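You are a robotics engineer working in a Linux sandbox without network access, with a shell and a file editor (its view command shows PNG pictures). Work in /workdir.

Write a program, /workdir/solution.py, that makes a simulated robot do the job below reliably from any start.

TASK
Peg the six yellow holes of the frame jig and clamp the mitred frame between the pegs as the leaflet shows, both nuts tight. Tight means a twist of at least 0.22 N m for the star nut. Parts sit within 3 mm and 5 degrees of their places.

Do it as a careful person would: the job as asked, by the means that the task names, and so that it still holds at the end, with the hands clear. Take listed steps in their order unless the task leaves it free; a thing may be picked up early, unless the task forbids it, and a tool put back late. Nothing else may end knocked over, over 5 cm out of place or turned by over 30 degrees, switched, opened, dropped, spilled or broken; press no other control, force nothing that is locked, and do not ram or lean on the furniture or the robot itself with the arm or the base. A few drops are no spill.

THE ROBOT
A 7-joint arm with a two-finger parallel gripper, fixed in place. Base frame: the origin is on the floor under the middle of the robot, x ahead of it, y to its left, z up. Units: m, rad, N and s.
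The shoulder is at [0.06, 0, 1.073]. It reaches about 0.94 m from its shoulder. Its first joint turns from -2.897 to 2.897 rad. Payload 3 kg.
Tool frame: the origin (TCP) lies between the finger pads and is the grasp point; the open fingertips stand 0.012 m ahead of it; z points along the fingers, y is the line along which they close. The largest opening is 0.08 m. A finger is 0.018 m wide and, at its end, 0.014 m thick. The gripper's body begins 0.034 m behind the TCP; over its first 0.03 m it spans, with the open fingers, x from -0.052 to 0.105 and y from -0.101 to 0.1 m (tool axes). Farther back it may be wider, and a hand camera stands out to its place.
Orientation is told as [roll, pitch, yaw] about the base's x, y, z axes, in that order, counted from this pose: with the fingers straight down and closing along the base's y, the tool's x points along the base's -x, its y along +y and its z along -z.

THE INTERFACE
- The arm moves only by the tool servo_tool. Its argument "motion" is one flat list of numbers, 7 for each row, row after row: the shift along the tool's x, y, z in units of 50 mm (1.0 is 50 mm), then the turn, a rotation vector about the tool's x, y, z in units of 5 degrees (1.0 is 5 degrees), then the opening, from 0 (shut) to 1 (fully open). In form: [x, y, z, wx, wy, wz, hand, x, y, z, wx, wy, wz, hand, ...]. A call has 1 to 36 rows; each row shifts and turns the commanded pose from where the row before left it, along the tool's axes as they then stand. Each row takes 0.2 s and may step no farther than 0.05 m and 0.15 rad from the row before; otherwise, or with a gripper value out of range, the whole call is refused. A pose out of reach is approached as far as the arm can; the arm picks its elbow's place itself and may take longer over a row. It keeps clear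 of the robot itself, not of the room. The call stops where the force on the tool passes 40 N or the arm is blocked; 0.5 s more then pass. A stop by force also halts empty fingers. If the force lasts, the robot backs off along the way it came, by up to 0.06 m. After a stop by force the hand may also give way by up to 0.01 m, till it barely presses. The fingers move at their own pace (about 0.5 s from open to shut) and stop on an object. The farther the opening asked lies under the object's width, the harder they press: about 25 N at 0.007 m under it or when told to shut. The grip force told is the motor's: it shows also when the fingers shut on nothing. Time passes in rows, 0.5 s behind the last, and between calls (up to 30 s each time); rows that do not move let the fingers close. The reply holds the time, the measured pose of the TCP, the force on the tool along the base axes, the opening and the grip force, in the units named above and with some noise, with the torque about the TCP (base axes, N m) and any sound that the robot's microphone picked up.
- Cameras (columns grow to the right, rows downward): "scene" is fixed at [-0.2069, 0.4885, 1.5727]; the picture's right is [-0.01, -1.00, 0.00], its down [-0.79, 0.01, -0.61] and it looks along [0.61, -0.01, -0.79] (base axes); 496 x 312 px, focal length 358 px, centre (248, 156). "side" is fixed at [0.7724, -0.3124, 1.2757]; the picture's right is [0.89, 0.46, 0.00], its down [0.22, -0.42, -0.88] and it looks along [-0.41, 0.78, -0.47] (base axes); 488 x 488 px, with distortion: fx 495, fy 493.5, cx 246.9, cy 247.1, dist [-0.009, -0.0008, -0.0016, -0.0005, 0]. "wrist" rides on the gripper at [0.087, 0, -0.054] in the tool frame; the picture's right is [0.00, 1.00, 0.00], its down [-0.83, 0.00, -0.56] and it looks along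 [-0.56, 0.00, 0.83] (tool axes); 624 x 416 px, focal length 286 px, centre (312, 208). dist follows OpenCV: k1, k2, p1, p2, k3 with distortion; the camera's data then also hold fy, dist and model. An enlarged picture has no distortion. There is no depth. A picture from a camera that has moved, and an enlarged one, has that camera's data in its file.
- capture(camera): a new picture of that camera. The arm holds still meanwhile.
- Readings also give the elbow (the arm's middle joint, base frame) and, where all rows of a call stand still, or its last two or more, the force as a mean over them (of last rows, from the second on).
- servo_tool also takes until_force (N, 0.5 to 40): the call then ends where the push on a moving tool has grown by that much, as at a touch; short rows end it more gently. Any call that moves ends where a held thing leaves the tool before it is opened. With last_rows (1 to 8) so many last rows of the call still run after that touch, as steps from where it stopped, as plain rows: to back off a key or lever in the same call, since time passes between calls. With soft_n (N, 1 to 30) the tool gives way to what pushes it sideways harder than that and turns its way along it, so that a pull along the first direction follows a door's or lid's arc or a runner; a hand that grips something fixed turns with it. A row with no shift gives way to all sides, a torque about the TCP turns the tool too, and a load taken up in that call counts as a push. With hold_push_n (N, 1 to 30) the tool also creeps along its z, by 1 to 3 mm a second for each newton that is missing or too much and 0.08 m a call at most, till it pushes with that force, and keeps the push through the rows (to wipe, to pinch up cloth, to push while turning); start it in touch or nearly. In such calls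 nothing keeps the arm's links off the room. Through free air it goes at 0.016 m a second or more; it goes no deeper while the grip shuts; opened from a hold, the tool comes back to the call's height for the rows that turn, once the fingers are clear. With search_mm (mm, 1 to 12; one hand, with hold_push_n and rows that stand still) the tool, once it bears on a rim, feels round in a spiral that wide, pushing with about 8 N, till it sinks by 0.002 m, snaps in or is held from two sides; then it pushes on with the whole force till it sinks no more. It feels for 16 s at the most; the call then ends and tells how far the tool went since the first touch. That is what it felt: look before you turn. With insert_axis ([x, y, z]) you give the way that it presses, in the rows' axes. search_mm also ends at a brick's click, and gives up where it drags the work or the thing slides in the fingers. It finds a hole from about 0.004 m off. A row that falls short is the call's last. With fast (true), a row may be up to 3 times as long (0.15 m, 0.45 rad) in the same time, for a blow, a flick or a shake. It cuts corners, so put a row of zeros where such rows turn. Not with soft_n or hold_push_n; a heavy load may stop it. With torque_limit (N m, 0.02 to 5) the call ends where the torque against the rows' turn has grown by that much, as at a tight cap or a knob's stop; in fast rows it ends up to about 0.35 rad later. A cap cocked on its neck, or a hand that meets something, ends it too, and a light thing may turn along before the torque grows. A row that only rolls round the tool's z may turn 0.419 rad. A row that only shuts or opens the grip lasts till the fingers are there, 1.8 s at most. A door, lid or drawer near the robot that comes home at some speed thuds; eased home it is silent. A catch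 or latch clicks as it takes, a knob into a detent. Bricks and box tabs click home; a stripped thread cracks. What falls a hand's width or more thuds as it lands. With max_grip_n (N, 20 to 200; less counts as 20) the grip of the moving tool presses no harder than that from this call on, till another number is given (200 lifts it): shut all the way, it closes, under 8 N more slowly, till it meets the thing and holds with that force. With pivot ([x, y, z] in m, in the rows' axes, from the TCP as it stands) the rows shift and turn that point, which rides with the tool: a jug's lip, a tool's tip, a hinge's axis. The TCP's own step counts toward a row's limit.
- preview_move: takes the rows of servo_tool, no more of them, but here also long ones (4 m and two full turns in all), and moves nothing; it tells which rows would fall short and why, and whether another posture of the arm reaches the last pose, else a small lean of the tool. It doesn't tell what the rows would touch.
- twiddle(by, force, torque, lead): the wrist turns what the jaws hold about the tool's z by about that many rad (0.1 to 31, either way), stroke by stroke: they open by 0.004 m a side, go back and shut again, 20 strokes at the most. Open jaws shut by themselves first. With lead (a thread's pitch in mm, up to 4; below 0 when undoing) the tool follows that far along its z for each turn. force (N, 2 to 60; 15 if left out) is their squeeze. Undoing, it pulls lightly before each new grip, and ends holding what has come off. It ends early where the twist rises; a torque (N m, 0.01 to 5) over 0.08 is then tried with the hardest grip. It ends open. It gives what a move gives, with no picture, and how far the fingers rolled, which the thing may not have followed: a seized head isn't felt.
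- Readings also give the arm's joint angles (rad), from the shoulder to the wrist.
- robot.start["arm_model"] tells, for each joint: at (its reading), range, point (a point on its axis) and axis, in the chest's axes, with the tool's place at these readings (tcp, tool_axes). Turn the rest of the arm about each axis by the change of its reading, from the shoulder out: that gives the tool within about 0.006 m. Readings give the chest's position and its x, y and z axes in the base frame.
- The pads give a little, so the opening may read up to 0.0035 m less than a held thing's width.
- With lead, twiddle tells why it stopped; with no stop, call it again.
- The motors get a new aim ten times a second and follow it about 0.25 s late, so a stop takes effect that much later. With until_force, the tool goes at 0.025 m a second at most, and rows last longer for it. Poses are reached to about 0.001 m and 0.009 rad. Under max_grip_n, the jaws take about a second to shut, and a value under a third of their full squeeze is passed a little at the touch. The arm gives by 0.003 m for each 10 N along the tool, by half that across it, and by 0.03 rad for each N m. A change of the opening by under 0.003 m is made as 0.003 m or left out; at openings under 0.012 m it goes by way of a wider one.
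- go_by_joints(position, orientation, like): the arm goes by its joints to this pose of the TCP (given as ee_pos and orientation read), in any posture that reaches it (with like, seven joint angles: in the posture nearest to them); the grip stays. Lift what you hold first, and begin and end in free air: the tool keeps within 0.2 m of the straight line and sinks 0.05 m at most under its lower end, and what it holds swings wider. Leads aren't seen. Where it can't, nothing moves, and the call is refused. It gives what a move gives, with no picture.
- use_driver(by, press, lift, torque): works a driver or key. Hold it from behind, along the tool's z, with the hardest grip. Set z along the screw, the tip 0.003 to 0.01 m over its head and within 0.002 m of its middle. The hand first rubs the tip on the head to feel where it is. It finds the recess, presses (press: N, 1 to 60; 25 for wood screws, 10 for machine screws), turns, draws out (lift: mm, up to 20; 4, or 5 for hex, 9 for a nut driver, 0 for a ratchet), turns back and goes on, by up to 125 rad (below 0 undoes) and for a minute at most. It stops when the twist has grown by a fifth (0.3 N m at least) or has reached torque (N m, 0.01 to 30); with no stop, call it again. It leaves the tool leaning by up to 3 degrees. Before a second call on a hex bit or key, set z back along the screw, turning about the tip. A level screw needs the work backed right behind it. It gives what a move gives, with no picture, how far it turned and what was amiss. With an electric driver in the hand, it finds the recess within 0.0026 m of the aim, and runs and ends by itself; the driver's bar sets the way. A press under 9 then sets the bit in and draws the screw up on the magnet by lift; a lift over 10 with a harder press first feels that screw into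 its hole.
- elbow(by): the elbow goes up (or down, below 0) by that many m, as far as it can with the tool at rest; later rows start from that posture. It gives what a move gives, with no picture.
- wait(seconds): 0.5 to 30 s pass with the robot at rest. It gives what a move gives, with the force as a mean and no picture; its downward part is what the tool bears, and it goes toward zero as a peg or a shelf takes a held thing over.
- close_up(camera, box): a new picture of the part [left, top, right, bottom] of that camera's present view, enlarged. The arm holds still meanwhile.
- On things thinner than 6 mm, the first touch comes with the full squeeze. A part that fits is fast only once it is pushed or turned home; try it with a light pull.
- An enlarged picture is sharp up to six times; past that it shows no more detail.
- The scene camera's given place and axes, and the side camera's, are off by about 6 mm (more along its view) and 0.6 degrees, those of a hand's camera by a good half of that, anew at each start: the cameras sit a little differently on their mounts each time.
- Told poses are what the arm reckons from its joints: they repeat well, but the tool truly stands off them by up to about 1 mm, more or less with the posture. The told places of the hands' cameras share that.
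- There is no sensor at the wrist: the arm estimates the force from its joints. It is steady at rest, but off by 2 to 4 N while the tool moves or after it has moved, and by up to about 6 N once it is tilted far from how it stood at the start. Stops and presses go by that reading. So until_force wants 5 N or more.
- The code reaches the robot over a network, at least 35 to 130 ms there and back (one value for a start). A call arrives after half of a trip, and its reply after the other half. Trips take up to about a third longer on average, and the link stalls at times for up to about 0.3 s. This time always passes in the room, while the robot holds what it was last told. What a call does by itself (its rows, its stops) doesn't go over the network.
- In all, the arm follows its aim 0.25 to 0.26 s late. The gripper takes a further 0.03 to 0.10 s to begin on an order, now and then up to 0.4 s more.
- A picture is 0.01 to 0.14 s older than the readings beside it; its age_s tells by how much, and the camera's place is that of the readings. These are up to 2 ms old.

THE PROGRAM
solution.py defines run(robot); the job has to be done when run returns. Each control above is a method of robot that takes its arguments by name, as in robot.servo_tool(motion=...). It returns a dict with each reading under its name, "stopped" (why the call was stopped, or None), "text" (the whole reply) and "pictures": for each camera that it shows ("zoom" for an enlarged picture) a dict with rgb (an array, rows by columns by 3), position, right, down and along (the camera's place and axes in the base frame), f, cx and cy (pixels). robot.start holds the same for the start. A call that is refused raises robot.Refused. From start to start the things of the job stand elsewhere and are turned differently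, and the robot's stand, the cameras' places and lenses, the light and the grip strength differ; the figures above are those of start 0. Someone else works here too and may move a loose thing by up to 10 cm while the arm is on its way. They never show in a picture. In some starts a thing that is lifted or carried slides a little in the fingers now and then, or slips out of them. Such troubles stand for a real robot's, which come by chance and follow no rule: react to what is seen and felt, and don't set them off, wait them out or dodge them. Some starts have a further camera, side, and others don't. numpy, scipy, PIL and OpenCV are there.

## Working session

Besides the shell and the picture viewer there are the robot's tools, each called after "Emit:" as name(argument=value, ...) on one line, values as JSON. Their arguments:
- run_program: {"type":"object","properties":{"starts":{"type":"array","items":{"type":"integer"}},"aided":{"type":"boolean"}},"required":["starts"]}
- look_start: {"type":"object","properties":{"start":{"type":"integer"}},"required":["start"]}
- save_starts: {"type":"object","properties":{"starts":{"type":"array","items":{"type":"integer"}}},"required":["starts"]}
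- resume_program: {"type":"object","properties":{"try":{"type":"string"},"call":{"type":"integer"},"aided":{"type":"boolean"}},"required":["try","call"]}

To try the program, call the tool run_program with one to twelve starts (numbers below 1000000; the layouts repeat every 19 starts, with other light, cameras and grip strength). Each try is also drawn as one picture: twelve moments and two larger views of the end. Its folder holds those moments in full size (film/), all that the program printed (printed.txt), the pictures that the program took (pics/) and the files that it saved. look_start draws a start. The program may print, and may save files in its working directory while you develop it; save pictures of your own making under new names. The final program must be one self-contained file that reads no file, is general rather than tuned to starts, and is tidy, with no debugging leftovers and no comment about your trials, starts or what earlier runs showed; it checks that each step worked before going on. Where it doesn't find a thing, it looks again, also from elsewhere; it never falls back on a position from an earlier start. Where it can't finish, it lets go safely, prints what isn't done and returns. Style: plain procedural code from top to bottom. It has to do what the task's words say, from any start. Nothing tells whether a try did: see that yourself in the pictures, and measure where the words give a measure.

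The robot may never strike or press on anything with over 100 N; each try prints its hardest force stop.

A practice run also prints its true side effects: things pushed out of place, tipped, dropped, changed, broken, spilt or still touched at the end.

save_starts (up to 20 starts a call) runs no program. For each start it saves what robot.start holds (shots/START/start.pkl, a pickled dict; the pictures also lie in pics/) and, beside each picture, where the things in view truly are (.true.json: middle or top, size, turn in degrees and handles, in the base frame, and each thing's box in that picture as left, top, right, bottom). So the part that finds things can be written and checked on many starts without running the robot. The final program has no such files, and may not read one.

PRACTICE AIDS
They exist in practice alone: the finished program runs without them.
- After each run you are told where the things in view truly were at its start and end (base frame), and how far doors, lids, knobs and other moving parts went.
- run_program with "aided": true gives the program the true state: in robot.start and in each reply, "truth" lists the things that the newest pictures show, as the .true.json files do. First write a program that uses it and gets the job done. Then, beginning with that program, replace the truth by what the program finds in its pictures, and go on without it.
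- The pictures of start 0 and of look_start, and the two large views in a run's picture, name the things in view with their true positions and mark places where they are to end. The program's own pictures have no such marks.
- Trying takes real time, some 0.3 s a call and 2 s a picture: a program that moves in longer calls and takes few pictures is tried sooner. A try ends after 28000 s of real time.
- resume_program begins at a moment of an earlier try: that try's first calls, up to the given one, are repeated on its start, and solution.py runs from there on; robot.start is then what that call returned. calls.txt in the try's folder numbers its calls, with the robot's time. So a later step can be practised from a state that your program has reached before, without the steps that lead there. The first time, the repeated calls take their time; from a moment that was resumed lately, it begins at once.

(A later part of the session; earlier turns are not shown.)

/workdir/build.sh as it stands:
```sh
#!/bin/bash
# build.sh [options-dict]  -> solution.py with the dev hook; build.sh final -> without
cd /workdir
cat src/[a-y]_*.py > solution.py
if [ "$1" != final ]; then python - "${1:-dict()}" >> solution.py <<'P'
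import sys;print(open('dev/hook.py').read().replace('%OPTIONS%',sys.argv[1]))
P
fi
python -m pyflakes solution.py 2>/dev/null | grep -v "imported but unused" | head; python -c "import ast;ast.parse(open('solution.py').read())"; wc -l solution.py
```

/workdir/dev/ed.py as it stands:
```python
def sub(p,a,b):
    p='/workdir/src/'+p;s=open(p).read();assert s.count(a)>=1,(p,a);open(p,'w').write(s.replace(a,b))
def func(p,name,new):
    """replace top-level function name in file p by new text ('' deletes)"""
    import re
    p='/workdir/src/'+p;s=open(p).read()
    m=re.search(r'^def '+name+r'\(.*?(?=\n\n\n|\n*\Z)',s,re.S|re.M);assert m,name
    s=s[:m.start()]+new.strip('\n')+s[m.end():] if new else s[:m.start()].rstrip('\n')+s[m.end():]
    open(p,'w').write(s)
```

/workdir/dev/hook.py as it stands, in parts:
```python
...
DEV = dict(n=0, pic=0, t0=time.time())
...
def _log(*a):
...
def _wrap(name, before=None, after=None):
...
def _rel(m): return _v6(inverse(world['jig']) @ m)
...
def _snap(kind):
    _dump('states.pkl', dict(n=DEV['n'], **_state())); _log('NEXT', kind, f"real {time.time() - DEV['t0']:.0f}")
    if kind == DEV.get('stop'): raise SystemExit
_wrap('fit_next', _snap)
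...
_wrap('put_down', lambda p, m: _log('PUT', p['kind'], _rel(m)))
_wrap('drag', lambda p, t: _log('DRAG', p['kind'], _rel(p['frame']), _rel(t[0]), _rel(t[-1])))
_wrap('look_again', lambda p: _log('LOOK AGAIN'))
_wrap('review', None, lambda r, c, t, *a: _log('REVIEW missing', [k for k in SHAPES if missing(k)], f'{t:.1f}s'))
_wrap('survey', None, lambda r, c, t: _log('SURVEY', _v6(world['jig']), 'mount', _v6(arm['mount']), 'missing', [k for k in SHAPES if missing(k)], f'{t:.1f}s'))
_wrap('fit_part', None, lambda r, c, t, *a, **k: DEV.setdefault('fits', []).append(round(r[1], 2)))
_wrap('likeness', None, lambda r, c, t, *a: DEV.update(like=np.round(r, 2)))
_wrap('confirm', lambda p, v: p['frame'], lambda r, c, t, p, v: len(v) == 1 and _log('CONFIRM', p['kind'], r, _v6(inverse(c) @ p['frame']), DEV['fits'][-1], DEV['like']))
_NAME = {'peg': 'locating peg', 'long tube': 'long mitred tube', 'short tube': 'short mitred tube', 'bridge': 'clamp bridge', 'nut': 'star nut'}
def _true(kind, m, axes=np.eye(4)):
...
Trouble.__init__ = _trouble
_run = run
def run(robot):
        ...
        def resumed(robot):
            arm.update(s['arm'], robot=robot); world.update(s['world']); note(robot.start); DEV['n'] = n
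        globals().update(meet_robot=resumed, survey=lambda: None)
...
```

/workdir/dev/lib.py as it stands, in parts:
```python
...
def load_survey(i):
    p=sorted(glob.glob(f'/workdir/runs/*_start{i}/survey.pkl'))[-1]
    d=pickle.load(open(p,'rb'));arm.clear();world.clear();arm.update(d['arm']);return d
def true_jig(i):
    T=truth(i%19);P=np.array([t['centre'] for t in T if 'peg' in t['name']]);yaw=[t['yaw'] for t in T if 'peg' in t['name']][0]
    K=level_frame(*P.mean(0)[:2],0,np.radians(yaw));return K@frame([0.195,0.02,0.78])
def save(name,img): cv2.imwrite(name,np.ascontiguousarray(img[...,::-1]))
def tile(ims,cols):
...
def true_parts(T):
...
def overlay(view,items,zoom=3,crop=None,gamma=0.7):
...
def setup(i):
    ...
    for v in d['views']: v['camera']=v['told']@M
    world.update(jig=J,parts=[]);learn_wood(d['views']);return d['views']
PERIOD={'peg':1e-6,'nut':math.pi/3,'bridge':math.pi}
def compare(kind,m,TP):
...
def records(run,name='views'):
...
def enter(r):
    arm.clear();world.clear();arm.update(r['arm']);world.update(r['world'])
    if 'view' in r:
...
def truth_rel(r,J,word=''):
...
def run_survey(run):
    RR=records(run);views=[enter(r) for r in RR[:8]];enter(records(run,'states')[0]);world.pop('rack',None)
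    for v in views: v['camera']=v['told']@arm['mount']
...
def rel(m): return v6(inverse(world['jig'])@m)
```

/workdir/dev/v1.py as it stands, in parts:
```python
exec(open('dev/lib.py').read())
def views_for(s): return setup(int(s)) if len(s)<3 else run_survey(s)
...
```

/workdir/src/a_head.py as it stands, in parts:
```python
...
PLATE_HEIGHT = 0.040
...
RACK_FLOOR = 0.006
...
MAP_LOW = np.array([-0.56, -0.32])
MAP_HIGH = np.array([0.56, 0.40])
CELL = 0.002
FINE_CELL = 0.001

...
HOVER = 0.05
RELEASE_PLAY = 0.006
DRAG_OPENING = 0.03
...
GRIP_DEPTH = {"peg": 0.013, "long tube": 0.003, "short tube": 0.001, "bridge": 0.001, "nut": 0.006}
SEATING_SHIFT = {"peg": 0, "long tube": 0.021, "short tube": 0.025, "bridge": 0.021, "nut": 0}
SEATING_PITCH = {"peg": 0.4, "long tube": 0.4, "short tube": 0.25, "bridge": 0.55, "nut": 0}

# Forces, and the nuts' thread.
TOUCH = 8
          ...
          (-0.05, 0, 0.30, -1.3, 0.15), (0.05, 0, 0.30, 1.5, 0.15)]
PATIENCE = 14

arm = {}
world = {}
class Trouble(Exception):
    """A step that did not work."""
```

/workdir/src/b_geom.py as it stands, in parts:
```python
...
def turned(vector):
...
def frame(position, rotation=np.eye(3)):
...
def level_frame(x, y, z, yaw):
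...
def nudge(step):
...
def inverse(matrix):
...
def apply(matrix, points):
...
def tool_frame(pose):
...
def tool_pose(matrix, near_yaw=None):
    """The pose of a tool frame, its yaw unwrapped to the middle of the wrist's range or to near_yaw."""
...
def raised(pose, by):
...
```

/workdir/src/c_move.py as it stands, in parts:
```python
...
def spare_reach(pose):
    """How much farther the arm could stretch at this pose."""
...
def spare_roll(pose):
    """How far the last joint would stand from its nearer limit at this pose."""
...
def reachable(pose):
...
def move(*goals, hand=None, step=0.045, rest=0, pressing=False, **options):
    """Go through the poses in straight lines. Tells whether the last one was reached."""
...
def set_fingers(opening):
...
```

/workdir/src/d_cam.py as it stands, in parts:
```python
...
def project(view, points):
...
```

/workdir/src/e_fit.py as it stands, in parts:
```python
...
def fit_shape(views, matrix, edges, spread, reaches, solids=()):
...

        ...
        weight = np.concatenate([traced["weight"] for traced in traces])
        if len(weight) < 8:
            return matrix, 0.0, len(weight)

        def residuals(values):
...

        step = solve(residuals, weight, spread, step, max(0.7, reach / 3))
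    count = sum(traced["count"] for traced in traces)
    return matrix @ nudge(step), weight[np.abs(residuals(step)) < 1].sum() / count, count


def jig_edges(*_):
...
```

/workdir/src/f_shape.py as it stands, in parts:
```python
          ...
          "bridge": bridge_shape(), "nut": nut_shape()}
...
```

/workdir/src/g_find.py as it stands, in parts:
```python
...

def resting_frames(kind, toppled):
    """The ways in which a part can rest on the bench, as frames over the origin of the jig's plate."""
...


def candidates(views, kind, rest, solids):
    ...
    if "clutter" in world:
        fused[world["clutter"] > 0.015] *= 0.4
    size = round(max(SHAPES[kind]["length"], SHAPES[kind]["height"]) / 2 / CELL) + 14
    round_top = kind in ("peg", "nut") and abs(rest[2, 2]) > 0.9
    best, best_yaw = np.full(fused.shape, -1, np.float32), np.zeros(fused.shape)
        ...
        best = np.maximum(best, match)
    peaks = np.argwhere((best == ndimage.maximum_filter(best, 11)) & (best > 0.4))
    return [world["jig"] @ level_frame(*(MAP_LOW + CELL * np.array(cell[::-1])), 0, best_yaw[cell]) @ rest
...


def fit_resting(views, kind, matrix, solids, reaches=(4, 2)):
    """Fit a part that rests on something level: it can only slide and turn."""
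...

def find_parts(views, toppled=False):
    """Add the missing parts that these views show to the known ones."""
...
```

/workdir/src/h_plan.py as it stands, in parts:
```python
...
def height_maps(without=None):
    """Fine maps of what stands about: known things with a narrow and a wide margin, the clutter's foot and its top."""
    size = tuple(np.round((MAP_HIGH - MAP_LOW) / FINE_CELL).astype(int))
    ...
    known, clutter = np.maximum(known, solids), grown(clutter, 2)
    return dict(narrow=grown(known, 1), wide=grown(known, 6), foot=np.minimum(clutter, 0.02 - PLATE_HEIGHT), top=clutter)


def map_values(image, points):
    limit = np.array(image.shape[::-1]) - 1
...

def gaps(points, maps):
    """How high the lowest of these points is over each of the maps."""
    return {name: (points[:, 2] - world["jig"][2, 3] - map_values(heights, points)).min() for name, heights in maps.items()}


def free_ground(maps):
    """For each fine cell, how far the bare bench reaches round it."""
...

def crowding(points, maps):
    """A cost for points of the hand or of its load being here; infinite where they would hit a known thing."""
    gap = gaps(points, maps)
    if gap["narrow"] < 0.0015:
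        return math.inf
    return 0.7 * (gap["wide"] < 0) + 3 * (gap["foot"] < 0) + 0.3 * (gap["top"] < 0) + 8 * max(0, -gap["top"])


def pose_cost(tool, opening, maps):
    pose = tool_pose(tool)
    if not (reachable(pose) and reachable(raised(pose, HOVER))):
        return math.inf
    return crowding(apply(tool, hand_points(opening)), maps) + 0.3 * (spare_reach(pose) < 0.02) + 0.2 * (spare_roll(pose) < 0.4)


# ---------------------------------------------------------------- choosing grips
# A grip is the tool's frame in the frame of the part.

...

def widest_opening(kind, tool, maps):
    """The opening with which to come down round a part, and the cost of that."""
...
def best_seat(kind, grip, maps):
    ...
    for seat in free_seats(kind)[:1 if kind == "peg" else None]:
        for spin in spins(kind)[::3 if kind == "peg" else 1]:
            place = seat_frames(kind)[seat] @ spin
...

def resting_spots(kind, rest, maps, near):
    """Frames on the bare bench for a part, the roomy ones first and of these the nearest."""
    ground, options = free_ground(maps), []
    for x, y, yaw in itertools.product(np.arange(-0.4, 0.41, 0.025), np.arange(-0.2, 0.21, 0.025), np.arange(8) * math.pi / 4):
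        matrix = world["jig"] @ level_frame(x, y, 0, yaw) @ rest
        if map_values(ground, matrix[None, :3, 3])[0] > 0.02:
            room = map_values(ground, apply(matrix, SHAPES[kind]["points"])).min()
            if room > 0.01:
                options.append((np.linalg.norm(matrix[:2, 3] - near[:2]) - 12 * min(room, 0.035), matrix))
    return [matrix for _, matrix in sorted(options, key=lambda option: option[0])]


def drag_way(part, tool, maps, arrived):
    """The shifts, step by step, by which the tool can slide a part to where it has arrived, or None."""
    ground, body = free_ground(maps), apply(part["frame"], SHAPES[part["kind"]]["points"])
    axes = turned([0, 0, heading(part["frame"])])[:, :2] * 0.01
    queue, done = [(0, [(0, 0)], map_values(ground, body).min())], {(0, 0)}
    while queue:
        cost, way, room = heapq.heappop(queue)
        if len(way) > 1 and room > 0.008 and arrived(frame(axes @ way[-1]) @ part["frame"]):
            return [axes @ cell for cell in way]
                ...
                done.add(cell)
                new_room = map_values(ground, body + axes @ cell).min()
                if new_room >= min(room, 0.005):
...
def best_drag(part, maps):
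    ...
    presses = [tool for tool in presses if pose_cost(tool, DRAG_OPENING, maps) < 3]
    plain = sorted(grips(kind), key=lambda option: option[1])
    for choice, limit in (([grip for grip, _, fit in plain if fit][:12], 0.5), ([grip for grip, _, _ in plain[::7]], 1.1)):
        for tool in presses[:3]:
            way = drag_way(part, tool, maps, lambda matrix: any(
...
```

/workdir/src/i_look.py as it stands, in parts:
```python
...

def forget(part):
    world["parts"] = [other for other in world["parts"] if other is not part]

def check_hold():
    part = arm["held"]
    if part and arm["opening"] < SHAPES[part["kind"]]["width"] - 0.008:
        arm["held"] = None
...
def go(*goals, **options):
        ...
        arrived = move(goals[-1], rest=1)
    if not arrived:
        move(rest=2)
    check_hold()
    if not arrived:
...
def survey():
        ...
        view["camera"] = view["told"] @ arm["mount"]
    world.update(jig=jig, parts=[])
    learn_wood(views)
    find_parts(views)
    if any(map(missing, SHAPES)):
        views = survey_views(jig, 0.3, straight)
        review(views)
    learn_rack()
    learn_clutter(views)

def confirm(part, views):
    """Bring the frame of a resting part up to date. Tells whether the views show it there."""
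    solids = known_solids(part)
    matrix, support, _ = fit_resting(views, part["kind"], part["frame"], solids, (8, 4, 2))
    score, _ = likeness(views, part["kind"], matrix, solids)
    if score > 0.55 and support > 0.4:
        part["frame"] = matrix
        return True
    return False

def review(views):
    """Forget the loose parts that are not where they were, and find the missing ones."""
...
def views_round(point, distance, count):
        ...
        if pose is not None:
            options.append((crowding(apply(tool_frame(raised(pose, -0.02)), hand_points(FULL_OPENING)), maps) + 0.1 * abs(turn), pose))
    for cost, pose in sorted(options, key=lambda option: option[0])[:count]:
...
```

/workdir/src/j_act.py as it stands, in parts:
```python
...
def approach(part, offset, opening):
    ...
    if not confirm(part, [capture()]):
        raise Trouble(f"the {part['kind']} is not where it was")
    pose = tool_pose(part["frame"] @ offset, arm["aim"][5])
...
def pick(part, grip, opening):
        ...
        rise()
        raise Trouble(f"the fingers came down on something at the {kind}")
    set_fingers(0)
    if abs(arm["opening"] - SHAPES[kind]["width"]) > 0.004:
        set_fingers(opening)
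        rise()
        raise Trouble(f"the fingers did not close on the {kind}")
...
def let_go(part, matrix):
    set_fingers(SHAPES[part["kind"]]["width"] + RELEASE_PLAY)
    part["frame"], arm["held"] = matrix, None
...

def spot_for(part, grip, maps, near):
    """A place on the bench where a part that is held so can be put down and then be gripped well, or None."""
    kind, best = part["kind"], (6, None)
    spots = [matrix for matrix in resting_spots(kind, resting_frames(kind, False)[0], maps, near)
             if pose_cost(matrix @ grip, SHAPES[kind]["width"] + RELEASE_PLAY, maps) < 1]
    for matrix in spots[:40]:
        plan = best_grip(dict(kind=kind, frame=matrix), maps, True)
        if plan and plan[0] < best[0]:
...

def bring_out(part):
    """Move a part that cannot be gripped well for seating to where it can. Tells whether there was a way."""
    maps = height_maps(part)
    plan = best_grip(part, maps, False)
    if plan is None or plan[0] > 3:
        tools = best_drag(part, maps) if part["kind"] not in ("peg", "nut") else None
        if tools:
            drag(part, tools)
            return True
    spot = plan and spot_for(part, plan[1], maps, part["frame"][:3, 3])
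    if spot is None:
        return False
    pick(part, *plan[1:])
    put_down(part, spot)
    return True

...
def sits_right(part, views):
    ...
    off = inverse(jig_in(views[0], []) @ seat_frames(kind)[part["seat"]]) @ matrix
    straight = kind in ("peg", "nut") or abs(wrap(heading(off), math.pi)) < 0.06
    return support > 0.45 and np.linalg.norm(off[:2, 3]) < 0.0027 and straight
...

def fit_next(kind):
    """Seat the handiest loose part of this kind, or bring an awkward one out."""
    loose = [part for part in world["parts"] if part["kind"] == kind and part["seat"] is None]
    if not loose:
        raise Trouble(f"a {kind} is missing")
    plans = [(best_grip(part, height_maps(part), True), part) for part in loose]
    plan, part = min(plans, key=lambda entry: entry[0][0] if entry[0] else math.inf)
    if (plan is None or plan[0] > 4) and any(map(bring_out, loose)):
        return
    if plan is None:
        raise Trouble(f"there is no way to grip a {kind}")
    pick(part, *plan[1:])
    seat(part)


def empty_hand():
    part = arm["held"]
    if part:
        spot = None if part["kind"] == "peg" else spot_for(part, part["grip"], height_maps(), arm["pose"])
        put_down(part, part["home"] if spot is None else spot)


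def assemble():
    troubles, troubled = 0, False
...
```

```bash
cd /workdir && cp -r src /tmp/src_v1 && python - <<'E'
exec(open('dev/ed.py').read())
sub('a_head.py','''# Forces, and''','''ROUND = ("peg", "nut")
PITCHES = (0, -0.12, 0.12, -0.25, 0.25, -0.4, 0.4, 0.55, 0.7, 0.8, 0.9)
LOWEST_PITCH = -0.42

# Forces, and''')
func('g_find.py','resting_frames','''
def resting_frame(kind, rotation, floor=0.0):
    """A part so turned that rests this high over the bench, as a frame over the origin of the jig's plate."""
    return frame([0, 0, floor - PLATE_HEIGHT - (SHAPES[kind]["points"] @ rotation[2]).min()], rotation)


def resting_frames(kind, toppled):
    """The ways in which a part can rest: as it is laid out, and if toppled also as it can fall."""
    quarter = math.pi / 2
    falls = {"peg": [[0, 0, 0], [0, quarter, 0], [math.pi, 0, 0]], "bridge": [[quarter, 0, 0]],
             "nut": [[quarter, 0, 0], [1.01, 0, 0], [math.pi, 0, 0]]}.get(kind, [[quarter, 0, 0], [-quarter, 0, 0]])
    return [resting_frame(kind, np.eye(3), RACK_FLOOR * (kind == "peg")),
            *[resting_frame(kind, turned(turn)) for turn in falls if toppled]]
''')
func('g_find.py','find_parts','''
def judge(views, kind, guess, solids, reaches=(4, 2)):
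    """Fit a resting part from a guess. Gives how well the views bear it out, from 0 to 1, and its frame."""
    matrix, support, _ = fit_resting(views, kind, guess, solids, reaches)
    score, seen = likeness(views, kind, matrix, solids)
    if score < 0.3 or seen < 0.3:
        return 0.0, matrix
    ends = support if kind in ROUND else fit_part(views, kind, matrix, matrix, [1e-6] * 6, (2,), higher(solids, matrix), 0)[1]
    return (2 * score + support + ends) / 4, matrix


def find_parts(views, least, toppled):
    """Add to the known parts the missing ones that these views bear out at least so well."""
    for kinds in (["peg"], ["bridge"], ["long tube", "short tube"], ["nut"]):
        solids, found = known_solids(), []
        for kind in filter(missing, kinds):
            for rest in resting_frames(kind, toppled):
                guesses = (dict(kind=kind, frame=guess) for guess in candidates(views, kind, rest, solids))
                fresh = (guess for guess in guesses if not any(merit > 0.88 and overlap(guess, part) for merit, part in found))
                for guess in itertools.islice(fresh, missing(kind) + 3):
                    near, matrix = views_of(views, guess["frame"]), guess["frame"]
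                    for turn in twins(kind, rest) if near else []:
                        merit, fitted = judge(near, kind, frame(matrix[:3, 3], turned([0, 0, turn]) @ matrix[:3, :3]), solids)
                        found.append((merit, dict(kind=kind, frame=fitted, seat=None)))
        for merit, part in sorted(found, key=lambda entry: -entry[0]):
            if merit > least and missing(part["kind"]) and not any(overlap(part, other) for other in world["parts"]):
                world["parts"].append(part)
''')
sub('g_find.py','''def judge(''','''def twins(kind, rest):
    """The turns on the bench that the outline of a part's top does not tell apart."""
    if kind in ROUND and abs(rest[2, 2]) > 0.9:
        return (0, 0.35, 0.7) if kind == "nut" else (0,)
    return (0,) if kind == "bridge" else (0, math.pi)


def judge(''')
func('g_find.py','fit_resting','''
def higher(solids, matrix):
    return [solid for solid in solids if solid[:, 2].max() > matrix[2, 3]]


def fit_resting(views, kind, matrix, solids, reaches):
    """Fit a part that rests on something level: it can only slide and turn."""
    spin = 1e-6 if kind == "peg" and abs(matrix[2, 2]) > 0.9 else 0.3
    return fit_part(views, kind, matrix, frame(matrix[:3, 3]), [0.005, 0.005, 0.0002, 1e-6, 1e-6, spin], reaches,
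                    higher(solids, matrix))
''')
sub('g_find.py','round_top = kind in ("peg", "nut") and','round_top = kind in ROUND and')

# ---- planning
func('h_plan.py','crowding','''
def crowding(points, maps):
    """A cost for points of the hand or of its load being here; infinite where they would hit a known thing."""
    gap = gaps(points, maps)
    if gap["narrow"] < 0.0015:
        return math.inf
    return 0.7 * (gap["wide"] < 0) + 3 * (gap["foot"] < 0) + 0.4 * (gap["top"] < 0) + 25 * max(0, -gap["top"])
''')
func('h_plan.py','pose_cost','''
def pose_cost(tool, opening, maps):
    pose = tool_pose(tool)
    if not (reachable(pose) and reachable(raised(pose, HOVER))):
        return math.inf
    knocks = sum(np.linalg.norm((pose - other)[:2]) < 0.012 and np.linalg.norm((pose - other)[3:]) < 0.25 for other in world["knocks"])
    strain = 0.3 * (spare_reach(pose) < 0.02) + 0.2 * (spare_roll(pose) < 0.4)
    return crowding(apply(tool, hand_points(opening)), maps) + strain + 2 * knocks
''')
func('h_plan.py','grips','''
def upright(part):
    return part["frame"][2, 2] > 0.8


def level_at(part):
    """The level frame in the middle of a part; its x runs along a long part, or to the top of a lying round one."""
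    matrix = part["frame"]
    along = matrix[:3, 2] if part["kind"] in ROUND and abs(matrix[2, 2]) < 0.8 else matrix[:3, 0]
    return level_frame(*matrix[:3, 3], math.atan2(along[1], along[0]))


def grip_width(kind, grip):
    return np.ptp(SHAPES[kind]["points"] @ grip[:3, 1])


def grips(part):
    """All ways to hold a part, each with its cost and whether it serves to seat the part or to stand it up."""
    kind, shape = part["kind"], SHAPES[part["kind"]]
    base = np.eye(4) if upright(part) else inverse(part["frame"]) @ level_at(part)
    heights = apply(inverse(base), shape["points"])[:, 2]
    steps = max(0, shape["length"] / 2 - 0.026) // 0.004
    shifts, usual = np.arange(-steps, steps + 1) * 0.004, heights.max() - GRIP_DEPTH[kind]
    turns = spins(kind if kind in ROUND and abs(base[2, 2]) > 0.8 else "bridge")
    fallen = kind in ROUND and not upright(part)
    if fallen:
        shifts, usual = [(shape["height"] / 2 - GRIP_DEPTH[kind]) * base[2, 0]], 0
    for shift, turn, pitch in itertools.product(shifts, turns, PITCHES):
        height = max(usual, heights.min() + fingertip_drop(pitch) + 0.003)
        grip = base @ frame([shift, 0, height]) @ turn @ tool_frame([0, 0, 0, 0, pitch, 0])
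        if fallen:
            serves = pitch > 0.75 and (base @ turn)[2, 0] > -0.1
            yield grip, 2 - 2 * pitch if serves else 1 + abs(pitch), serves
        else:
            serves = upright(part) and abs(shift) <= SEATING_SHIFT[kind] and abs(pitch) <= SEATING_PITCH[kind]
            yield grip, (shift / 0.025) ** 2 + (pitch / 0.35) ** 2 + 0.1 * abs(pitch), serves


def seats_at_once(part):
    """Tells whether a part can go from where it lies to its seat in one grip."""
    return upright(part) or part["kind"] == "peg" and part["frame"][2, 2] > -0.3
''')
func('h_plan.py','widest_opening','''
def widest_opening(width, tool, maps):
    """The opening with which to come down round a part of this width, and the cost of that."""
    return min((pose_cost(tool, width + play, maps) + cost, width + play) for play, cost in ((0.016, 0), (0.010, 0.3), (0.005, 0.9)))[::-1]
''')
sub('h_plan.py','spins(kind)[::3 if kind == "peg" else 1]','spins(kind)[::2 if kind == "peg" else 1]')
func('h_plan.py','best_grip','''
def best_grip(part, maps, serving):
    """The cost, the grip and the opening of the best way to pick a part up, if need be of those that serve."""
    best = math.inf, None, None
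    for grip, cost, serves in sorted(grips(part), key=lambda option: option[1]):
        if cost >= best[0]:
            break
        if serves or not serving:
            tool = part["frame"] @ grip
            opening, extra = widest_opening(grip_width(part["kind"], grip), tool, maps)
            cost += extra + 0.03 * abs(tool_pose(tool)[5] - arm["aim"][5])
            if serving and seats_at_once(part) and cost < best[0]:
                cost += best_seat(part["kind"], grip, maps)[0]
            if cost < best[0]:
                best = cost, grip, opening
    return best


def best_roll(part, maps):
    """The cost and the tool's frames for rolling a long part off its side, over one edge, with the fingertips."""
    level, best = level_at(part), (math.inf, None)
    body = apply(part["frame"], SHAPES[part["kind"]]["points"])
    _, half, top = apply(inverse(level), body).max(0)
    for side, yaw in itertools.product((1, -1), (1, -1)):
        across = side * level[:3, 1]
        room = map_values(maps["ground"], np.r_[body + across * (half + top), body + across * half]).min()
        edge, arm_length = np.array([half, -top]), np.array([-half + 0.001, 2 * top])
        tips = [edge + turned([0, 0, -angle])[:2, :2] @ arm_length for angle in np.linspace(0, 1.1, 8)]
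        tools = [level @ tool_frame([0, side * (y + 0.009), z + fingertip_drop(0), 0, 0, yaw * math.pi / 2]) for y, z in tips]
        cost = max(pose_cost(tool, DRAG_OPENING, maps) for tool in tools[::7]) + 0.004 / (room + 0.001)
        if room > 0.003 and cost < best[0]:
            best = cost, tools
    return best


def needs_roll(part):
    return not upright(part) and part["kind"] not in ROUND


def best_step(part, maps):
    """The plan, led by its cost, that brings a loose part to its seat or nearer to upright."""
    return best_roll(part, maps) if needs_roll(part) else best_grip(part, maps, True)
''')
sub('h_plan.py','''    return dict(narrow=grown(known, 1), wide=grown(known, 6), foot=np.minimum(clutter, 0.02 - PLATE_HEIGHT), top=clutter)
''','''    bare = (cv2.resize(world["bench"], size, interpolation=cv2.INTER_NEAREST) > 0) & (np.maximum(known, clutter) < 0.002 - PLATE_HEIGHT)
    return dict(narrow=grown(known, 1), wide=grown(known, 6), foot=np.minimum(clutter, 0.02 - PLATE_HEIGHT), top=clutter,
                ground=cv2.distanceTransform(bare.astype(np.uint8), cv2.DIST_L2, 5) * FINE_CELL)
''')
sub('h_plan.py','''"""Fine maps of what stands about: known things with a narrow and a wide margin, the clutter's foot and its top."""''','''"""Fine maps of what stands about.

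    They hold the heights of known things with a narrow and a wide margin, those of the clutter's foot and top,
    and how far the bare ground reaches round each cell.
    """''')
func('h_plan.py','free_ground','')
func('h_plan.py','map_values','''
def map_cells(points):
    limit = np.round((MAP_HIGH - MAP_LOW) / FINE_CELL) - 1
    return tuple(np.clip(to_map(points) * CELL / FINE_CELL, 0, limit).round().astype(int).T[::-1])


def room_round(points, maps):
    return maps["ground"][map_cells(points)].min()
''')
func('h_plan.py','gaps','''
def gaps(points, maps):
    """How high the lowest of these points is over each of the maps."""
    under, heights = map_cells(points), points[:, 2] - world["jig"][2, 3]
    return {name: (heights - maps[name][under]).min() for name in ("narrow", "wide", "foot", "top")}
''')
sub('h_plan.py','''map_values(maps["ground"], np.r_[body + across * (half + top), body + across * half]).min()''','''room_round(np.r_[body + across * (half + top), body + across * half], maps)''')
func('h_plan.py','resting_spots','''
def resting_spots(kind, rest, maps, near):
    """Frames on the bare bench for a part, the roomy ones first and of these the nearest."""
    options = []
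    for x, y in itertools.product(np.arange(-0.4, 0.41, 0.025), np.arange(-0.2, 0.21, 0.025)):
        if room_round(apply(world["jig"], [[x, y, 0]]), maps) > 0.02:
            for yaw in np.arange(8) * math.pi / 4:
                matrix = world["jig"] @ level_frame(x, y, 0, yaw) @ rest
                room = room_round(apply(matrix, SHAPES[kind]["points"]), maps)
                if room > 0.01:
                    options.append((np.linalg.norm(matrix[:2, 3] - near[:2]) - 12 * min(room, 0.035), matrix))
    return [matrix for _, matrix in sorted(options, key=lambda option: option[0])]
''')
sub('h_plan.py','''ground, body = free_ground(maps), apply(part["frame"], SHAPES[part["kind"]]["points"])''','''body = apply(part["frame"], SHAPES[part["kind"]]["points"])''')
sub('h_plan.py','map_values(ground, body).min()','room_round(body, maps)')
sub('h_plan.py','map_values(ground, body + axes @ cell).min()','room_round(body + axes @ cell, maps)')
sub('h_plan.py','''        if len(way) > 1 and room > 0.008 and arrived(frame(axes @ way[-1]) @ part["frame"]):''','''        if len(way) > 2 and room > 0.008 and all(arrived(frame(axes @ cell) @ part["frame"]) for cell in way[-2:]):''')
sub('h_plan.py','plain = sorted(grips(kind), key','plain = sorted(grips(part), key')
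sub('h_plan.py','''        for tool in presses[:3]:''','''        for tool in presses[:3] if choice else []:''')

# ---- looking
sub('i_look.py','''    if part and arm["opening"] < SHAPES[part["kind"]]["width"] - 0.008:''','''    if part and arm["opening"] < grip_width(part["kind"], part["grip"]) - 0.008:''')
sub('i_look.py','''    if not arrived:
        raise Trouble("the arm did not get through")''','''    if not arrived:
        world["knocks"].append(np.array(goals[-1]))
        raise Trouble("the arm did not get through")''')
sub('i_look.py','world.update(jig=jig, parts=[])','world.update(jig=jig, parts=[])')
sub('c_move.py','''    world.clear()
''','''    world.clear()
    world["knocks"] = []
''')
sub('i_look.py','''    find_parts(views)
    if any(map(missing, SHAPES)):
        views = survey_views(jig, 0.3, straight)
        review(views)
''','''    find_parts(views, 0.8, False)
    for aside, least in ((0.3, 0.77), (-0.3, 0.68)):
        if any(map(missing, SHAPES)):
            views = survey_views(jig, aside, straight)
            review(views, least, False)
''')
func('i_look.py','confirm','''
def confirm(part, views):
    """Bring the frame of a resting part up to date. Tells whether the views show it there."""
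    merit, matrix = judge(views, part["kind"], part["frame"], known_solids(part), (8, 4, 2))
    if merit > 0.6:
        part["frame"] = matrix
    return merit > 0.6
''')
sub('i_look.py','def review(views):','def review(views, least=0.65, toppled=True):')
sub('i_look.py','''            forget(part)
    find_parts(views)''','''            forget(part)
    find_parts(views, least, toppled)''')

# ---- acting
sub('j_act.py','''        raise Trouble(f"the {part['kind']} is not where it was")''','''        forget(part)
        raise Trouble(f"the {part['kind']} is not where it was")''')
sub('j_act.py','''        rise()
        raise Trouble(f"the fingers came down on something at the {kind}")''','''        world["knocks"].append(pose)
        rise()
        raise Trouble(f"the fingers came down on something at the {kind}")''')
sub('j_act.py','''    if abs(arm["opening"] - SHAPES[kind]["width"]) > 0.004:
        set_fingers(opening)
''','''    if abs(arm["opening"] - grip_width(kind, grip)) > 0.004:
        world["knocks"].append(pose)
        forget(part)
        set_fingers(opening)
''')
sub('j_act.py','''set_fingers(SHAPES[part["kind"]]["width"] + RELEASE_PLAY)''','''set_fingers(grip_width(part["kind"], part["grip"]) + RELEASE_PLAY)''')
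func('j_act.py','spot_for','''
def spot_for(part, grip, rotation, maps, near):
    """A place on the bench where a part that is held and turned so can be put down and then be handled well, or None."""
    kind, best = part["kind"], (6, None)
    spots = (matrix for matrix in resting_spots(kind, resting_frame(kind, rotation), maps, near)
             if pose_cost(matrix @ grip, grip_width(kind, grip) + RELEASE_PLAY, maps) < 1.2)
    for matrix in itertools.islice(spots, 40):
        best = min(best, (best_step(dict(kind=kind, frame=matrix), maps)[0], matrix), key=lambda option: option[0])
        if best[0] < 1.3:
            break
    return best[1]


def lie_of(part):
    """How a part is to be turned to rest on the bench as it rests now."""
    return np.eye(3) if upright(part) else (inverse(level_at(part)) @ part["frame"])[:3, :3]
''')
func('j_act.py','drag','''
def stroke(part, tools):
    """Press the fingertips on a part and move them through these frames, to slide it or to roll it."""
    pose = approach(part, inverse(part["frame"]) @ tools[0], DRAG_OPENING)
    forget(part)
    if feel_down(raised(pose, -0.006)):
        rise()
        raise Trouble(f"the fingers did not meet the {part['kind']}")
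    start = raised(arm["pose"], -0.002)
    move(start, *[start + np.r_[(tool - tools[0])[:3, 3], 0, 0, 0] for tool in tools[1:]], step=0.01, rest=1, pressing=True)
    rise()
    look_again(arm["pose"])


def stand_up(part, grip, opening):
    """Turn a fallen round part towards upright, as far as the hand can swing over the bench. Tells whether there was room."""
    tilt = math.acos(np.clip(part["frame"][2, 2], -1, 1))
    pitch = max(LOWEST_PITCH, tool_pose(part["frame"] @ grip)[4] - tilt)
    rotation = (tool_frame([0, 0, 0, 0, pitch, 0]) @ inverse(grip))[:3, :3]
    spot = spot_for(part, grip, rotation, height_maps(part), part["frame"][:3, 3])
    if spot is not None:
        pick(part, grip, opening)
        put_down(part, spot)
        forget(part)
        look_again(spot[:3, 3])
    return spot is not None
''')
func('j_act.py','bring_out','''
def bring_out(part):
    """Move a part that cannot be handled well to where it can. Tells whether there was a way."""
    maps = height_maps(part)
    cost, grip, opening = best_grip(part, maps, False)
    tools = best_drag(part, maps) if cost > 3 and part["kind"] not in ROUND else None
    if tools:
        stroke(part, tools)
        return True
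    spot = None if grip is None else spot_for(part, grip, lie_of(part), maps, part["frame"][:3, 3])
    if spot is not None:
        pick(part, grip, opening)
        put_down(part, spot)
    return spot is not None
''')
func('j_act.py','fit_next','''
def fit_next(kind):
    """Seat the handiest loose part of this kind, or set it upright, or bring an awkward one out."""
    loose = [part for part in world["parts"] if part["kind"] == kind and part["seat"] is None]
    if not loose:
        raise Trouble(f"a {kind} is missing")
    (cost, *plan), part = min(((best_step(part, height_maps(part)), part) for part in loose), key=lambda entry: entry[0][0])
    if cost > 4 and any(map(bring_out, loose)):
        return
    if cost == math.inf:
        raise Trouble(f"there is no way to grip a {kind}")
    if needs_roll(part):
        stroke(part, *plan)
    elif seats_at_once(part):
        pick(part, *plan)
        seat(part)
    elif not stand_up(part, *plan):
        raise Trouble(f"there is no room to stand a {kind} up")
''')
func('j_act.py','empty_hand','''
def empty_hand():
    part = arm["held"]
    if part:
        lie = lie_of(dict(part, frame=part["home"]))
        spot = None if part["kind"] == "peg" else spot_for(part, part["grip"], lie, height_maps(), arm["pose"])
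        put_down(part, part["home"] if spot is None else spot)
''')
sub('j_act.py','straight = kind in ("peg", "nut") or','straight = kind in ROUND or')
s=open('dev/hook.py').read()
s=s.replace("""_wrap('drag', lambda p, t: _log('DRAG',""","""_wrap('stroke', lambda p, t: _log('STROKE',""")
s=s.replace("""lambda r, c, t, *a: _log('REVIEW missing', [k for k in SHAPES if missing(k)], f'{t:.1f}s'))""","""lambda r, c, t, *a: _log('REVIEW missing', [k for k in SHAPES if missing(k)], f'{t:.1f}s'))
_wrap('find_parts', lambda *a: list(world['parts']), lambda r, c, t, *a: len(c) and [_log('FOUND', p['kind'], _rel(p['frame']), round(p['frame'][2, 2], 2), _true(p['kind'], p['frame'])) for p in world['parts'] if not any(p is q for q in c)])
_wrap('judge', None, lambda r, c, t, *a: DEV.update(merit=round(r[0], 2)))""")
s=s.replace("DEV['fits'][-1], DEV['like']))","DEV['merit'], DEV['like']))")
s=s.replace("""    if kind == DEV.get('stop'): raise SystemExit""","""    if DEV.get('do'): exec(DEV.pop('do'), globals())
    if kind == DEV.get('stop'): raise SystemExit""")
s=s.replace("""world.update(s['world']);""","""world.update(knocks=[]); world.update(s['world']);""")
s=s.replace("_run = run","PATIENCE = DEV.get('patience', PATIENCE)\n_run = run")
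open('dev/hook.py','w').write(s)
s=open('dev/lib.py').read()
s=s.replace("world.update(jig=J,parts=[])","world.update(jig=J,parts=[],knocks=[])").replace("world.update(r['world'])","world.update(knocks=[]);world.update(r['world'])").replace("world.pop('rack',None)","world.pop('rack',None);world.pop('clutter',None)")
open('dev/lib.py','w').write(s)
E
cat > dev/t7.py <<'E'
exec(open('dev/lib.py').read())
def views_for(s): return setup(int(s)) if len(s)<3 else run_survey(s)
for s in sys.argv[1:]:
    views=views_for(s);i=int(s.split('start')[-1]);t=time.time();find_parts(views,0.8,False);t=time.time()-t;TP=true_parts(truth(i%19))
    E=[compare(p['kind'],p['frame'],TP) for p in world['parts']]
    M={}
    for p in world['parts']: M.setdefault(p['kind'],[]).append(judge(views_of(views,p['frame']),p['kind'],p['frame'],known_solids(p))[0])
    print(s,len(E),'t',round(t,1),'worst',np.abs(E).max(0).round(1),{k[:5]:round(min(m),2) for k,m in M.items()},[k for k in SHAPES if missing(k)])
E
./build.sh; (python dev/t7.py 0 1 2 3 4 5 6 > /tmp/a.txt 2>&1 &  python dev/t7.py 7 8 9 011_start1 011_start2 011_start3 011_start4 > /tmp/b.txt 2>&1; wait; cat /tmp/a.txt /tmp/b.txt)
```

```text
1633 solution.py
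0 14 t 3.7 worst [0.5 0.6 0.6 3.1] {'peg': np.float64(0.89), 'bridg': np.float64(0.9), 'long ': np.float64(0.93), 'short': np.float64(0.97), 'nut': np.float64(0.93)} []
1 14 t 3.4 worst [0.9 1.7 0.9 1.3] {'peg': np.float64(0.89), 'bridg': np.float64(0.95), 'short': np.float64(0.95), 'long ': np.float64(0.93), 'nut': np.float64(0.93)} []
2 14 t 3.5 worst [1.9 2.7 1.6 3.5] {'peg': np.float64(0.89), 'bridg': np.float64(0.94), 'short': np.float64(0.89), 'long ': np.float64(0.96), 'nut': np.float64(0.9)} []
3 13 t 3.3 worst [2.4 1.9 1.8 0.9] {'peg': np.float64(0.89), 'bridg': np.float64(0.97), 'long ': np.float64(0.97), 'short': np.float64(0.88), 'nut': np.float64(0.93)} ['nut']
4 14 t 3.4 worst [1.5 1.2 1.1 0.9] {'peg': np.float64(0.91), 'bridg': np.float64(0.96), 'short': np.float64(0.87), 'long ': np.float64(0.92), 'nut': np.float64(0.93)} []
5 14 t 3.4 worst [1.1 1.  0.5 1.3] {'peg': np.float64(0.83), 'bridg': np.float64(0.95), 'short': np.float64(0.89), 'long ': np.float64(0.94), 'nut': np.float64(0.94)} []
6 14 t 3.6 worst [0.7 0.8 1.  3.9] {'peg': np.float64(0.92), 'bridg': np.float64(0.95), 'long ': np.float64(0.96), 'short': np.float64(0.88), 'nut': np.float64(0.91)} []
7 14 t 3.6 worst [1.4 1.  1.  4.9] {'peg': np.float64(0.9), 'bridg': np.float64(0.94), 'short': np.float64(0.86), 'long ': np.float64(0.9), 'nut': np.float64(0.94)} []
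8 14 t 3.6 worst [0.8 0.9 0.7 3. ] {'peg': np.float64(0.9), 'bridg': np.float64(0.95), 'short': np.float64(0.91), 'long ': np.float64(0.94), 'nut': np.float64(0.93)} []
9 13 t 3.5 worst [1.6 1.1 0.7 2.1] {'peg': np.float64(0.89), 'bridg': np.float64(0.95), 'long ': np.float64(0.85), 'short': np.float64(0.84), 'nut': np.float64(0.92)} ['peg']
011_start1 14 t 3.4 worst [0.9 1.8 0.6 2.7] {'peg': np.float64(0.89), 'bridg': np.float64(0.95), 'short': np.float64(0.96), 'long ': np.float64(0.95), 'nut': np.float64(0.93)} []
011_start2 14 t 3.5 worst [2.  2.8 1.4 2.9] {'peg': np.float64(0.9), 'bridg': np.float64(0.93), 'short': np.float64(0.88), 'long ': np.float64(0.96), 'nut': np.float64(0.89)} []
011_start3 13 t 3.5 worst [2.2 1.8 1.9 0.9] {'peg': np.float64(0.9), 'bridg': np.float64(0.97), 'long ': np.float64(0.97), 'short': np.float64(0.86), 'nut': np.float64(0.93)} ['nut']
011_start4 13 t 3.4 worst [1.5 0.8 0.6 1.4] {'peg': np.float64(0.92), 'bridg': np.float64(0.98), 'short': np.float64(0.87), 'long ': np.float64(0.91), 'nut': np.float64(0.92)} ['peg']
```

```bash
cd /workdir && cat > dev/v2.py <<'E'
exec(open('dev/lib.py').read())
def views_for(s): return setup(int(s)) if len(s)<3 else run_survey(s)
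for s in sys.argv[1:]:
    views=views_for(s);i=int(s.split('start')[-1]);TP=true_parts(truth(i%19));find_parts(views,0.8,False)
    for k,m in TP:
        if missing(k) and min(np.linalg.norm(p['frame'][:3,3]-m[:3,3]) for p in world['parts'])>0.01:
            near=views_of(views,m);S=known_solids();r=judge(near,k,m,S)
            print(s,k,rel(m),len(near),round(r[0],2),likeness(near,k,r[1],S),fit_resting(near,k,m,S,(4,2))[1])
            S=jig_solids(world['jig']) if k=='peg' else S
            C=candidates(views,k,resting_frames(k,False)[0],S);print([rel(c)[:2].tolist() for c in C[:12]], [round(judge(views_of(views,c),k,c,S)[0],2) for c in C[:12]])
E
python dev/v2.py 3 9 011_start4
```

```text
3 nut [189.8   3.1 -27.8   0.    0.  101.1] 6 0.89 (0.8844893927427432, 6) 0.8921663343522459
[[-158.0, 386.0], [408.0, -150.0], [348.0, -150.0], [-488.0, 384.0], [190.0, 2.0], [346.0, -6.0], [406.0, -6.0], [544.0, -4.0], [542.0, -166.0]] [0.0, np.float64(0.43), np.float64(0.45), 0.0, np.float64(0.87), 0.0, 0.0, 0.0, 0.0]
9 peg [-195.   100.9   -8.5    0.     0.     0. ] 5 0.91 (0.9560133995321238, np.float64(4.351906438552507)) 0.8661911268645914
[[-194.0, -140.0], [-196.0, -92.0], [-540.0, 88.0], [-196.0, -44.0], [-196.0, 50.0], [338.0, -152.0], [-196.0, 4.0], [390.0, -152.0], [2.0, 194.0], [-196.0, 98.0], [-548.0, -66.0], [-100.0, 266.0]] [np.float64(0.95), np.float64(0.87), np.float64(0.41), np.float64(0.91), np.float64(0.85), np.float64(0.49), np.float64(0.92), np.float64(0.48), 0.0, np.float64(0.87), np.float64(0.33), 0.0]
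011_start4 peg [-195.6   99.3   -8.1    0.     0.     0.1] 5 0.9 (0.9613767586669879, np.float64(4.342030427433539)) 0.8373298495089354
[[-196.0, -92.0], [-196.0, -44.0], [-194.0, -140.0], [-196.0, 4.0], [-196.0, 52.0], [338.0, -152.0], [-294.0, -46.0], [-550.0, -66.0], [392.0, -152.0], [-196.0, 98.0], [-328.0, -106.0], [-260.0, -100.0]] [np.float64(0.87), np.float64(0.91), np.float64(0.9), np.float64(0.92), np.float64(0.92), np.float64(0.49), np.float64(0.43), np.float64(0.31), np.float64(0.53), np.float64(0.89), np.float64(0.32), np.float64(0.37)]
```

```bash
cd /workdir && python - <<'E'
exec(open('dev/ed.py').read())
func('g_find.py','find_parts','''
def sightings(views, kind, rest, solids, taken):
    """Parts of a kind that seem to rest so, each with its merit. Places where the taken ones lie are passed over."""
    found = []
    for guess in candidates(views, kind, rest, solids):
        sure = [part for merit, part in found if merit > SURE]
        if len(sure) >= missing(kind) or len(found) >= missing(kind) + 8:
            break
        near = views_of(views, guess)
        if near and not any(overlap(dict(kind=kind, frame=guess), part) for part in taken + sure):
            merit, matrix = max((judge(near, kind, frame(guess[:3, 3], turned([0, 0, turn]) @ guess[:3, :3]), solids)
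                                 for turn in twins(kind, rest)), key=lambda fit: fit[0])
            found.append((merit, dict(kind=kind, frame=matrix, seat=None)))
    return found


def find_parts(views, least, toppled):
    """Add to the known parts the missing ones that these views bear out at least so well."""
    for kinds in (["peg"], ["bridge"], ["long tube", "short tube"], ["nut"]):
        solids, found = known_solids(), []
        for kind in filter(missing, kinds):
            taken = [part for merit, part in found if merit > SURE]
            for rest in resting_frames(kind, toppled):
                found += sightings(views, kind, rest, solids, taken)
        for merit, part in sorted(found, key=lambda entry: -entry[0]):
            if merit > least and missing(part["kind"]) and not any(overlap(part, other) for other in world["parts"]):
                world["parts"].append(part)
''')
sub('a_head.py','PATIENCE = 14','SURE = 0.85\nPATIENCE = 14')
sub('g_find.py','return (2 * score + support + ends) / 4, matrix','return float(2 * score + support + ends) / 4, matrix')
E
(python dev/t7.py 0 1 2 3 4 5 6 > /tmp/a.txt 2>&1 &  python dev/t7.py 7 8 9 011_start1 011_start2 011_start3 011_start4 > /tmp/b.txt 2>&1; wait; cat /tmp/a.txt /tmp/b.txt | cut -c1-50)
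grep "NEXT\|TROUBLE" runs/011_start2/log.txt | head -14
cat > dev/v3.py <<'E'
exec(open('dev/lib.py').read())
RR=records('011_start2');S=records('011_start2','states')
n0=int(sys.argv[1]);R=[r for r in RR if r['n']>n0 and 'views_round' in r['tag']][:3]
views=[enter(r) for r in R];st=[s for s in S if s['n']<=n0][-1]['world']
for k in ('bench','clutter','leaflets'): world[k]=st[k]
print([r['n'] for r in R],[k for k in SHAPES if missing(k)],truth_rel(R[-1],world['jig'],'long'))
for rest in resting_frames('long tube',True):
    t=time.time();print([(round(m,2),rel(p['frame'])[:2].tolist()) for m,p in sightings(views,'long tube',rest,known_solids(),[])],time.time()-t)
find_parts(views,0.65,True);p=world['parts'][-1];print(p['kind'],rel(p['frame']))
maps=height_maps(p);c,tools=best_roll(p,maps);print(c,[rel(t) for t in tools[::7]])
save('v.png',tile([overlay(v,[(p['kind'],p['frame'])],2,(*project(v,p['frame'][:3,3]),120)) for v in views],3))
E
```

```text
0 14 t 3.2 worst [0.5 0.6 0.6 3.1] {'peg': 0.89, '
1 14 t 3.0 worst [0.9 1.7 0.9 1.3] {'peg': 0.89, '
2 14 t 3.3 worst [1.9 2.7 1.6 3.5] {'peg': 0.89, '
3 14 t 3.4 worst [2.4 2.  1.8 0.9] {'peg': 0.89, '
4 14 t 2.9 worst [1.5 1.2 1.1 0.9] {'peg': 0.91, '
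5 14 t 3.0 worst [1.1 1.  0.5 1.3] {'peg': 0.83, '
6 14 t 3.3 worst [0.7 0.8 1.  3.9] {'peg': 0.92, '
7 14 t 3.2 worst [1.4 1.  1.  4.9] {'peg': 0.9, 'b
8 14 t 3.0 worst [0.8 0.9 0.7 3. ] {'peg': 0.9, 'b
9 14 t 3.5 worst [1.6 1.1 0.7 2.1] {'peg': 0.89, '
011_start1 14 t 3.2 worst [0.9 1.8 0.6 2.7] {'peg'
011_start2 14 t 3.1 worst [2.  2.8 1.4 2.9] {'peg'
011_start3 14 t 3.1 worst [2.2 2.  1.9 0.9] {'peg'
011_start4 14 t 3.1 worst [1.5 0.8 0.6 1.4] {'peg'
[16 t21] NEXT peg real 36
[29 t42] NEXT peg real 61
[42 t58] NEXT peg real 81
[55 t74] NEXT peg real 102
[68 t90] NEXT peg real 122
[81 t105] NEXT peg real 142
[94 t122] NEXT long tube real 164
[101 t131] TROUBLE the long tube slipped out of the fingers
[107 t140] NEXT long tube real 184
[115 t153] TROUBLE the long tube sits badly in the fingers
[127 t171] NEXT long tube real 225
[137 t184] TROUBLE the long tube sits badly in the fingers
[149 t202] NEXT long tube real 266
[151 t205] TROUBLE the long tube is not where it was
```

```bash
cd /workdir && python dev/v3.py 101 && ./build.sh "dict(resume=('011_start2',94),stop='short tube',patience=5)"
```

```text
[103, 105, 107] ['long tube'] [('long ', -246.2, 42.6, -29.9, 90, 0), ('long ', -282.9, 14.3, -29.9, 81, 90)]
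[(0.72, [-282.0, 10.2]), (0.0, [-541.6, -84.3]), (0.44, [-503.6, -97.9]), (0.5, [-460.5, -94.7]), (nan, [-551.7, -304.0]), (nan, [-551.3, -264.0]), (nan, [-551.3, -262.0]), (nan, [-551.2, -260.0]), (0.88, [-551.2, -259.7])] 1.0636093616485596
[(0.86, [-281.3, 14.4])] 0.8145735263824463
[(0.65, [-280.2, 21.5]), (0.0, [-501.3, -104.9]), (0.0, [-541.3, -78.6]), (0.0, [-501.1, -85.9]), (0.0, [-541.5, -99.1]), (0.47, [-461.2, -101.5]), (0.48, [-461.2, -99.1]), (0.49, [-460.8, -99.1]), (0.48, [-460.8, -99.1])] 1.010012149810791
long tube [-282.    10.2  -30.6   -0.    -0.    81.3]
0.2857142984867096 [array([-291.8,   11.7,   -8.6,  179.5,  -13.6,    0. ]), array([-314.3,   15.1,  -11.5,  179.5,  -13.6,    0. ])]
1644 solution.py/workdir/src/e_fit.py:124: RuntimeWarning: invalid value encountered in scalar divide
  return matrix @ nudge(step), weight[np.abs(residuals(step)) < 1].sum() / count, count
```

View /workdir/v.png

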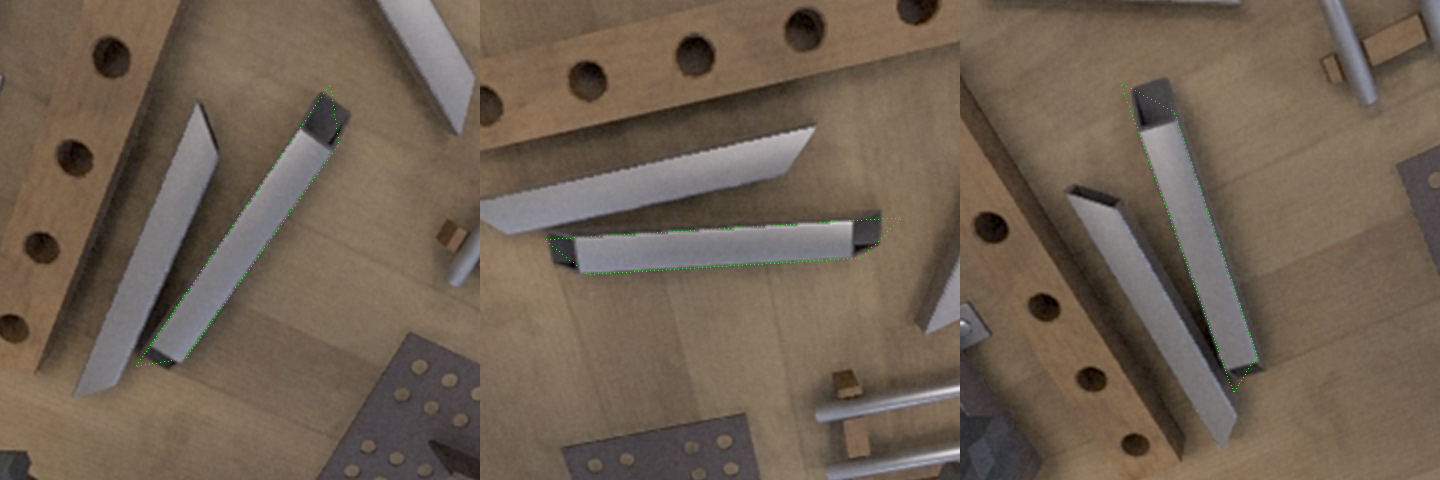

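```bash
cd /workdir && python - <<'E'
exec(open('dev/ed.py').read())
sub('e_fit.py','''        if len(weight) < 8:
            return matrix, 0.0, len(weight)
''','''        count = sum(traced["count"] for traced in traces)
        if count < 4:
            return matrix, 0.0, count
''')
sub('e_fit.py','''    count = sum(traced["count"] for traced in traces)
    return matrix @ nudge(step)''','''    return matrix @ nudge(step)''')
sub('g_find.py','''        fused[world["clutter"] > 0.015] *= 0.4
''','''        fused[(world["clutter"] > 0.015) | (grown(world["bench"], 8) == 0)] *= 0.4
''')
sub('g_find.py','''    peaks = np.argwhere((best == ndimage.maximum_filter(best, 11)) & (best > 0.4))''','''    peaks = np.argwhere((best == ndimage.maximum_filter(best, 11)) & (best > 0.4) & (np.abs(cells()[..., 0]) < PART_RANGE))''')
sub('g_find.py','seen < 0.3','seen < 0.5')
sub('a_head.py','CELL = 0.002\nFINE','PART_RANGE = 0.5\nCELL = 0.002\nFINE')
E
python dev/v3.py 101 && ./build.sh "dict(resume=('011_start2',94),stop='short tube',patience=5)"
```

```text
[103, 105, 107] ['long tube'] [('long ', -246.2, 42.6, -29.9, 90, 0), ('long ', -282.9, 14.3, -29.9, 81, 90)]
[(0.72, [-282.0, 10.2]), (0.5, [-460.5, -94.7]), (0.0, [-217.6, -219.9]), (0.41, [-421.5, -94.5]), (0.35, [-403.1, -221.9])] 1.162043571472168
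[(0.86, [-281.3, 14.4])] 0.9257738590240479
[(0.65, [-280.2, 21.5]), (0.47, [-461.2, -101.5]), (0.48, [-461.2, -99.1]), (0.49, [-460.8, -99.1]), (0.48, [-460.8, -99.1]), (0.41, [-460.8, -93.4]), (0.4, [-460.7, -92.5]), (0.4, [-460.6, -88.8])] 1.0699870586395264
long tube [-281.3   14.4  -30.6   73.2   62.9   62.9]
0.3076923191547394 [array([-291.2,   15.9,   -8.6,  179.5,  -13.6,    0. ]), array([-313.7,   19.4,  -11.5,  179.5,  -13.6,    0. ])]
1645 solution.py
```

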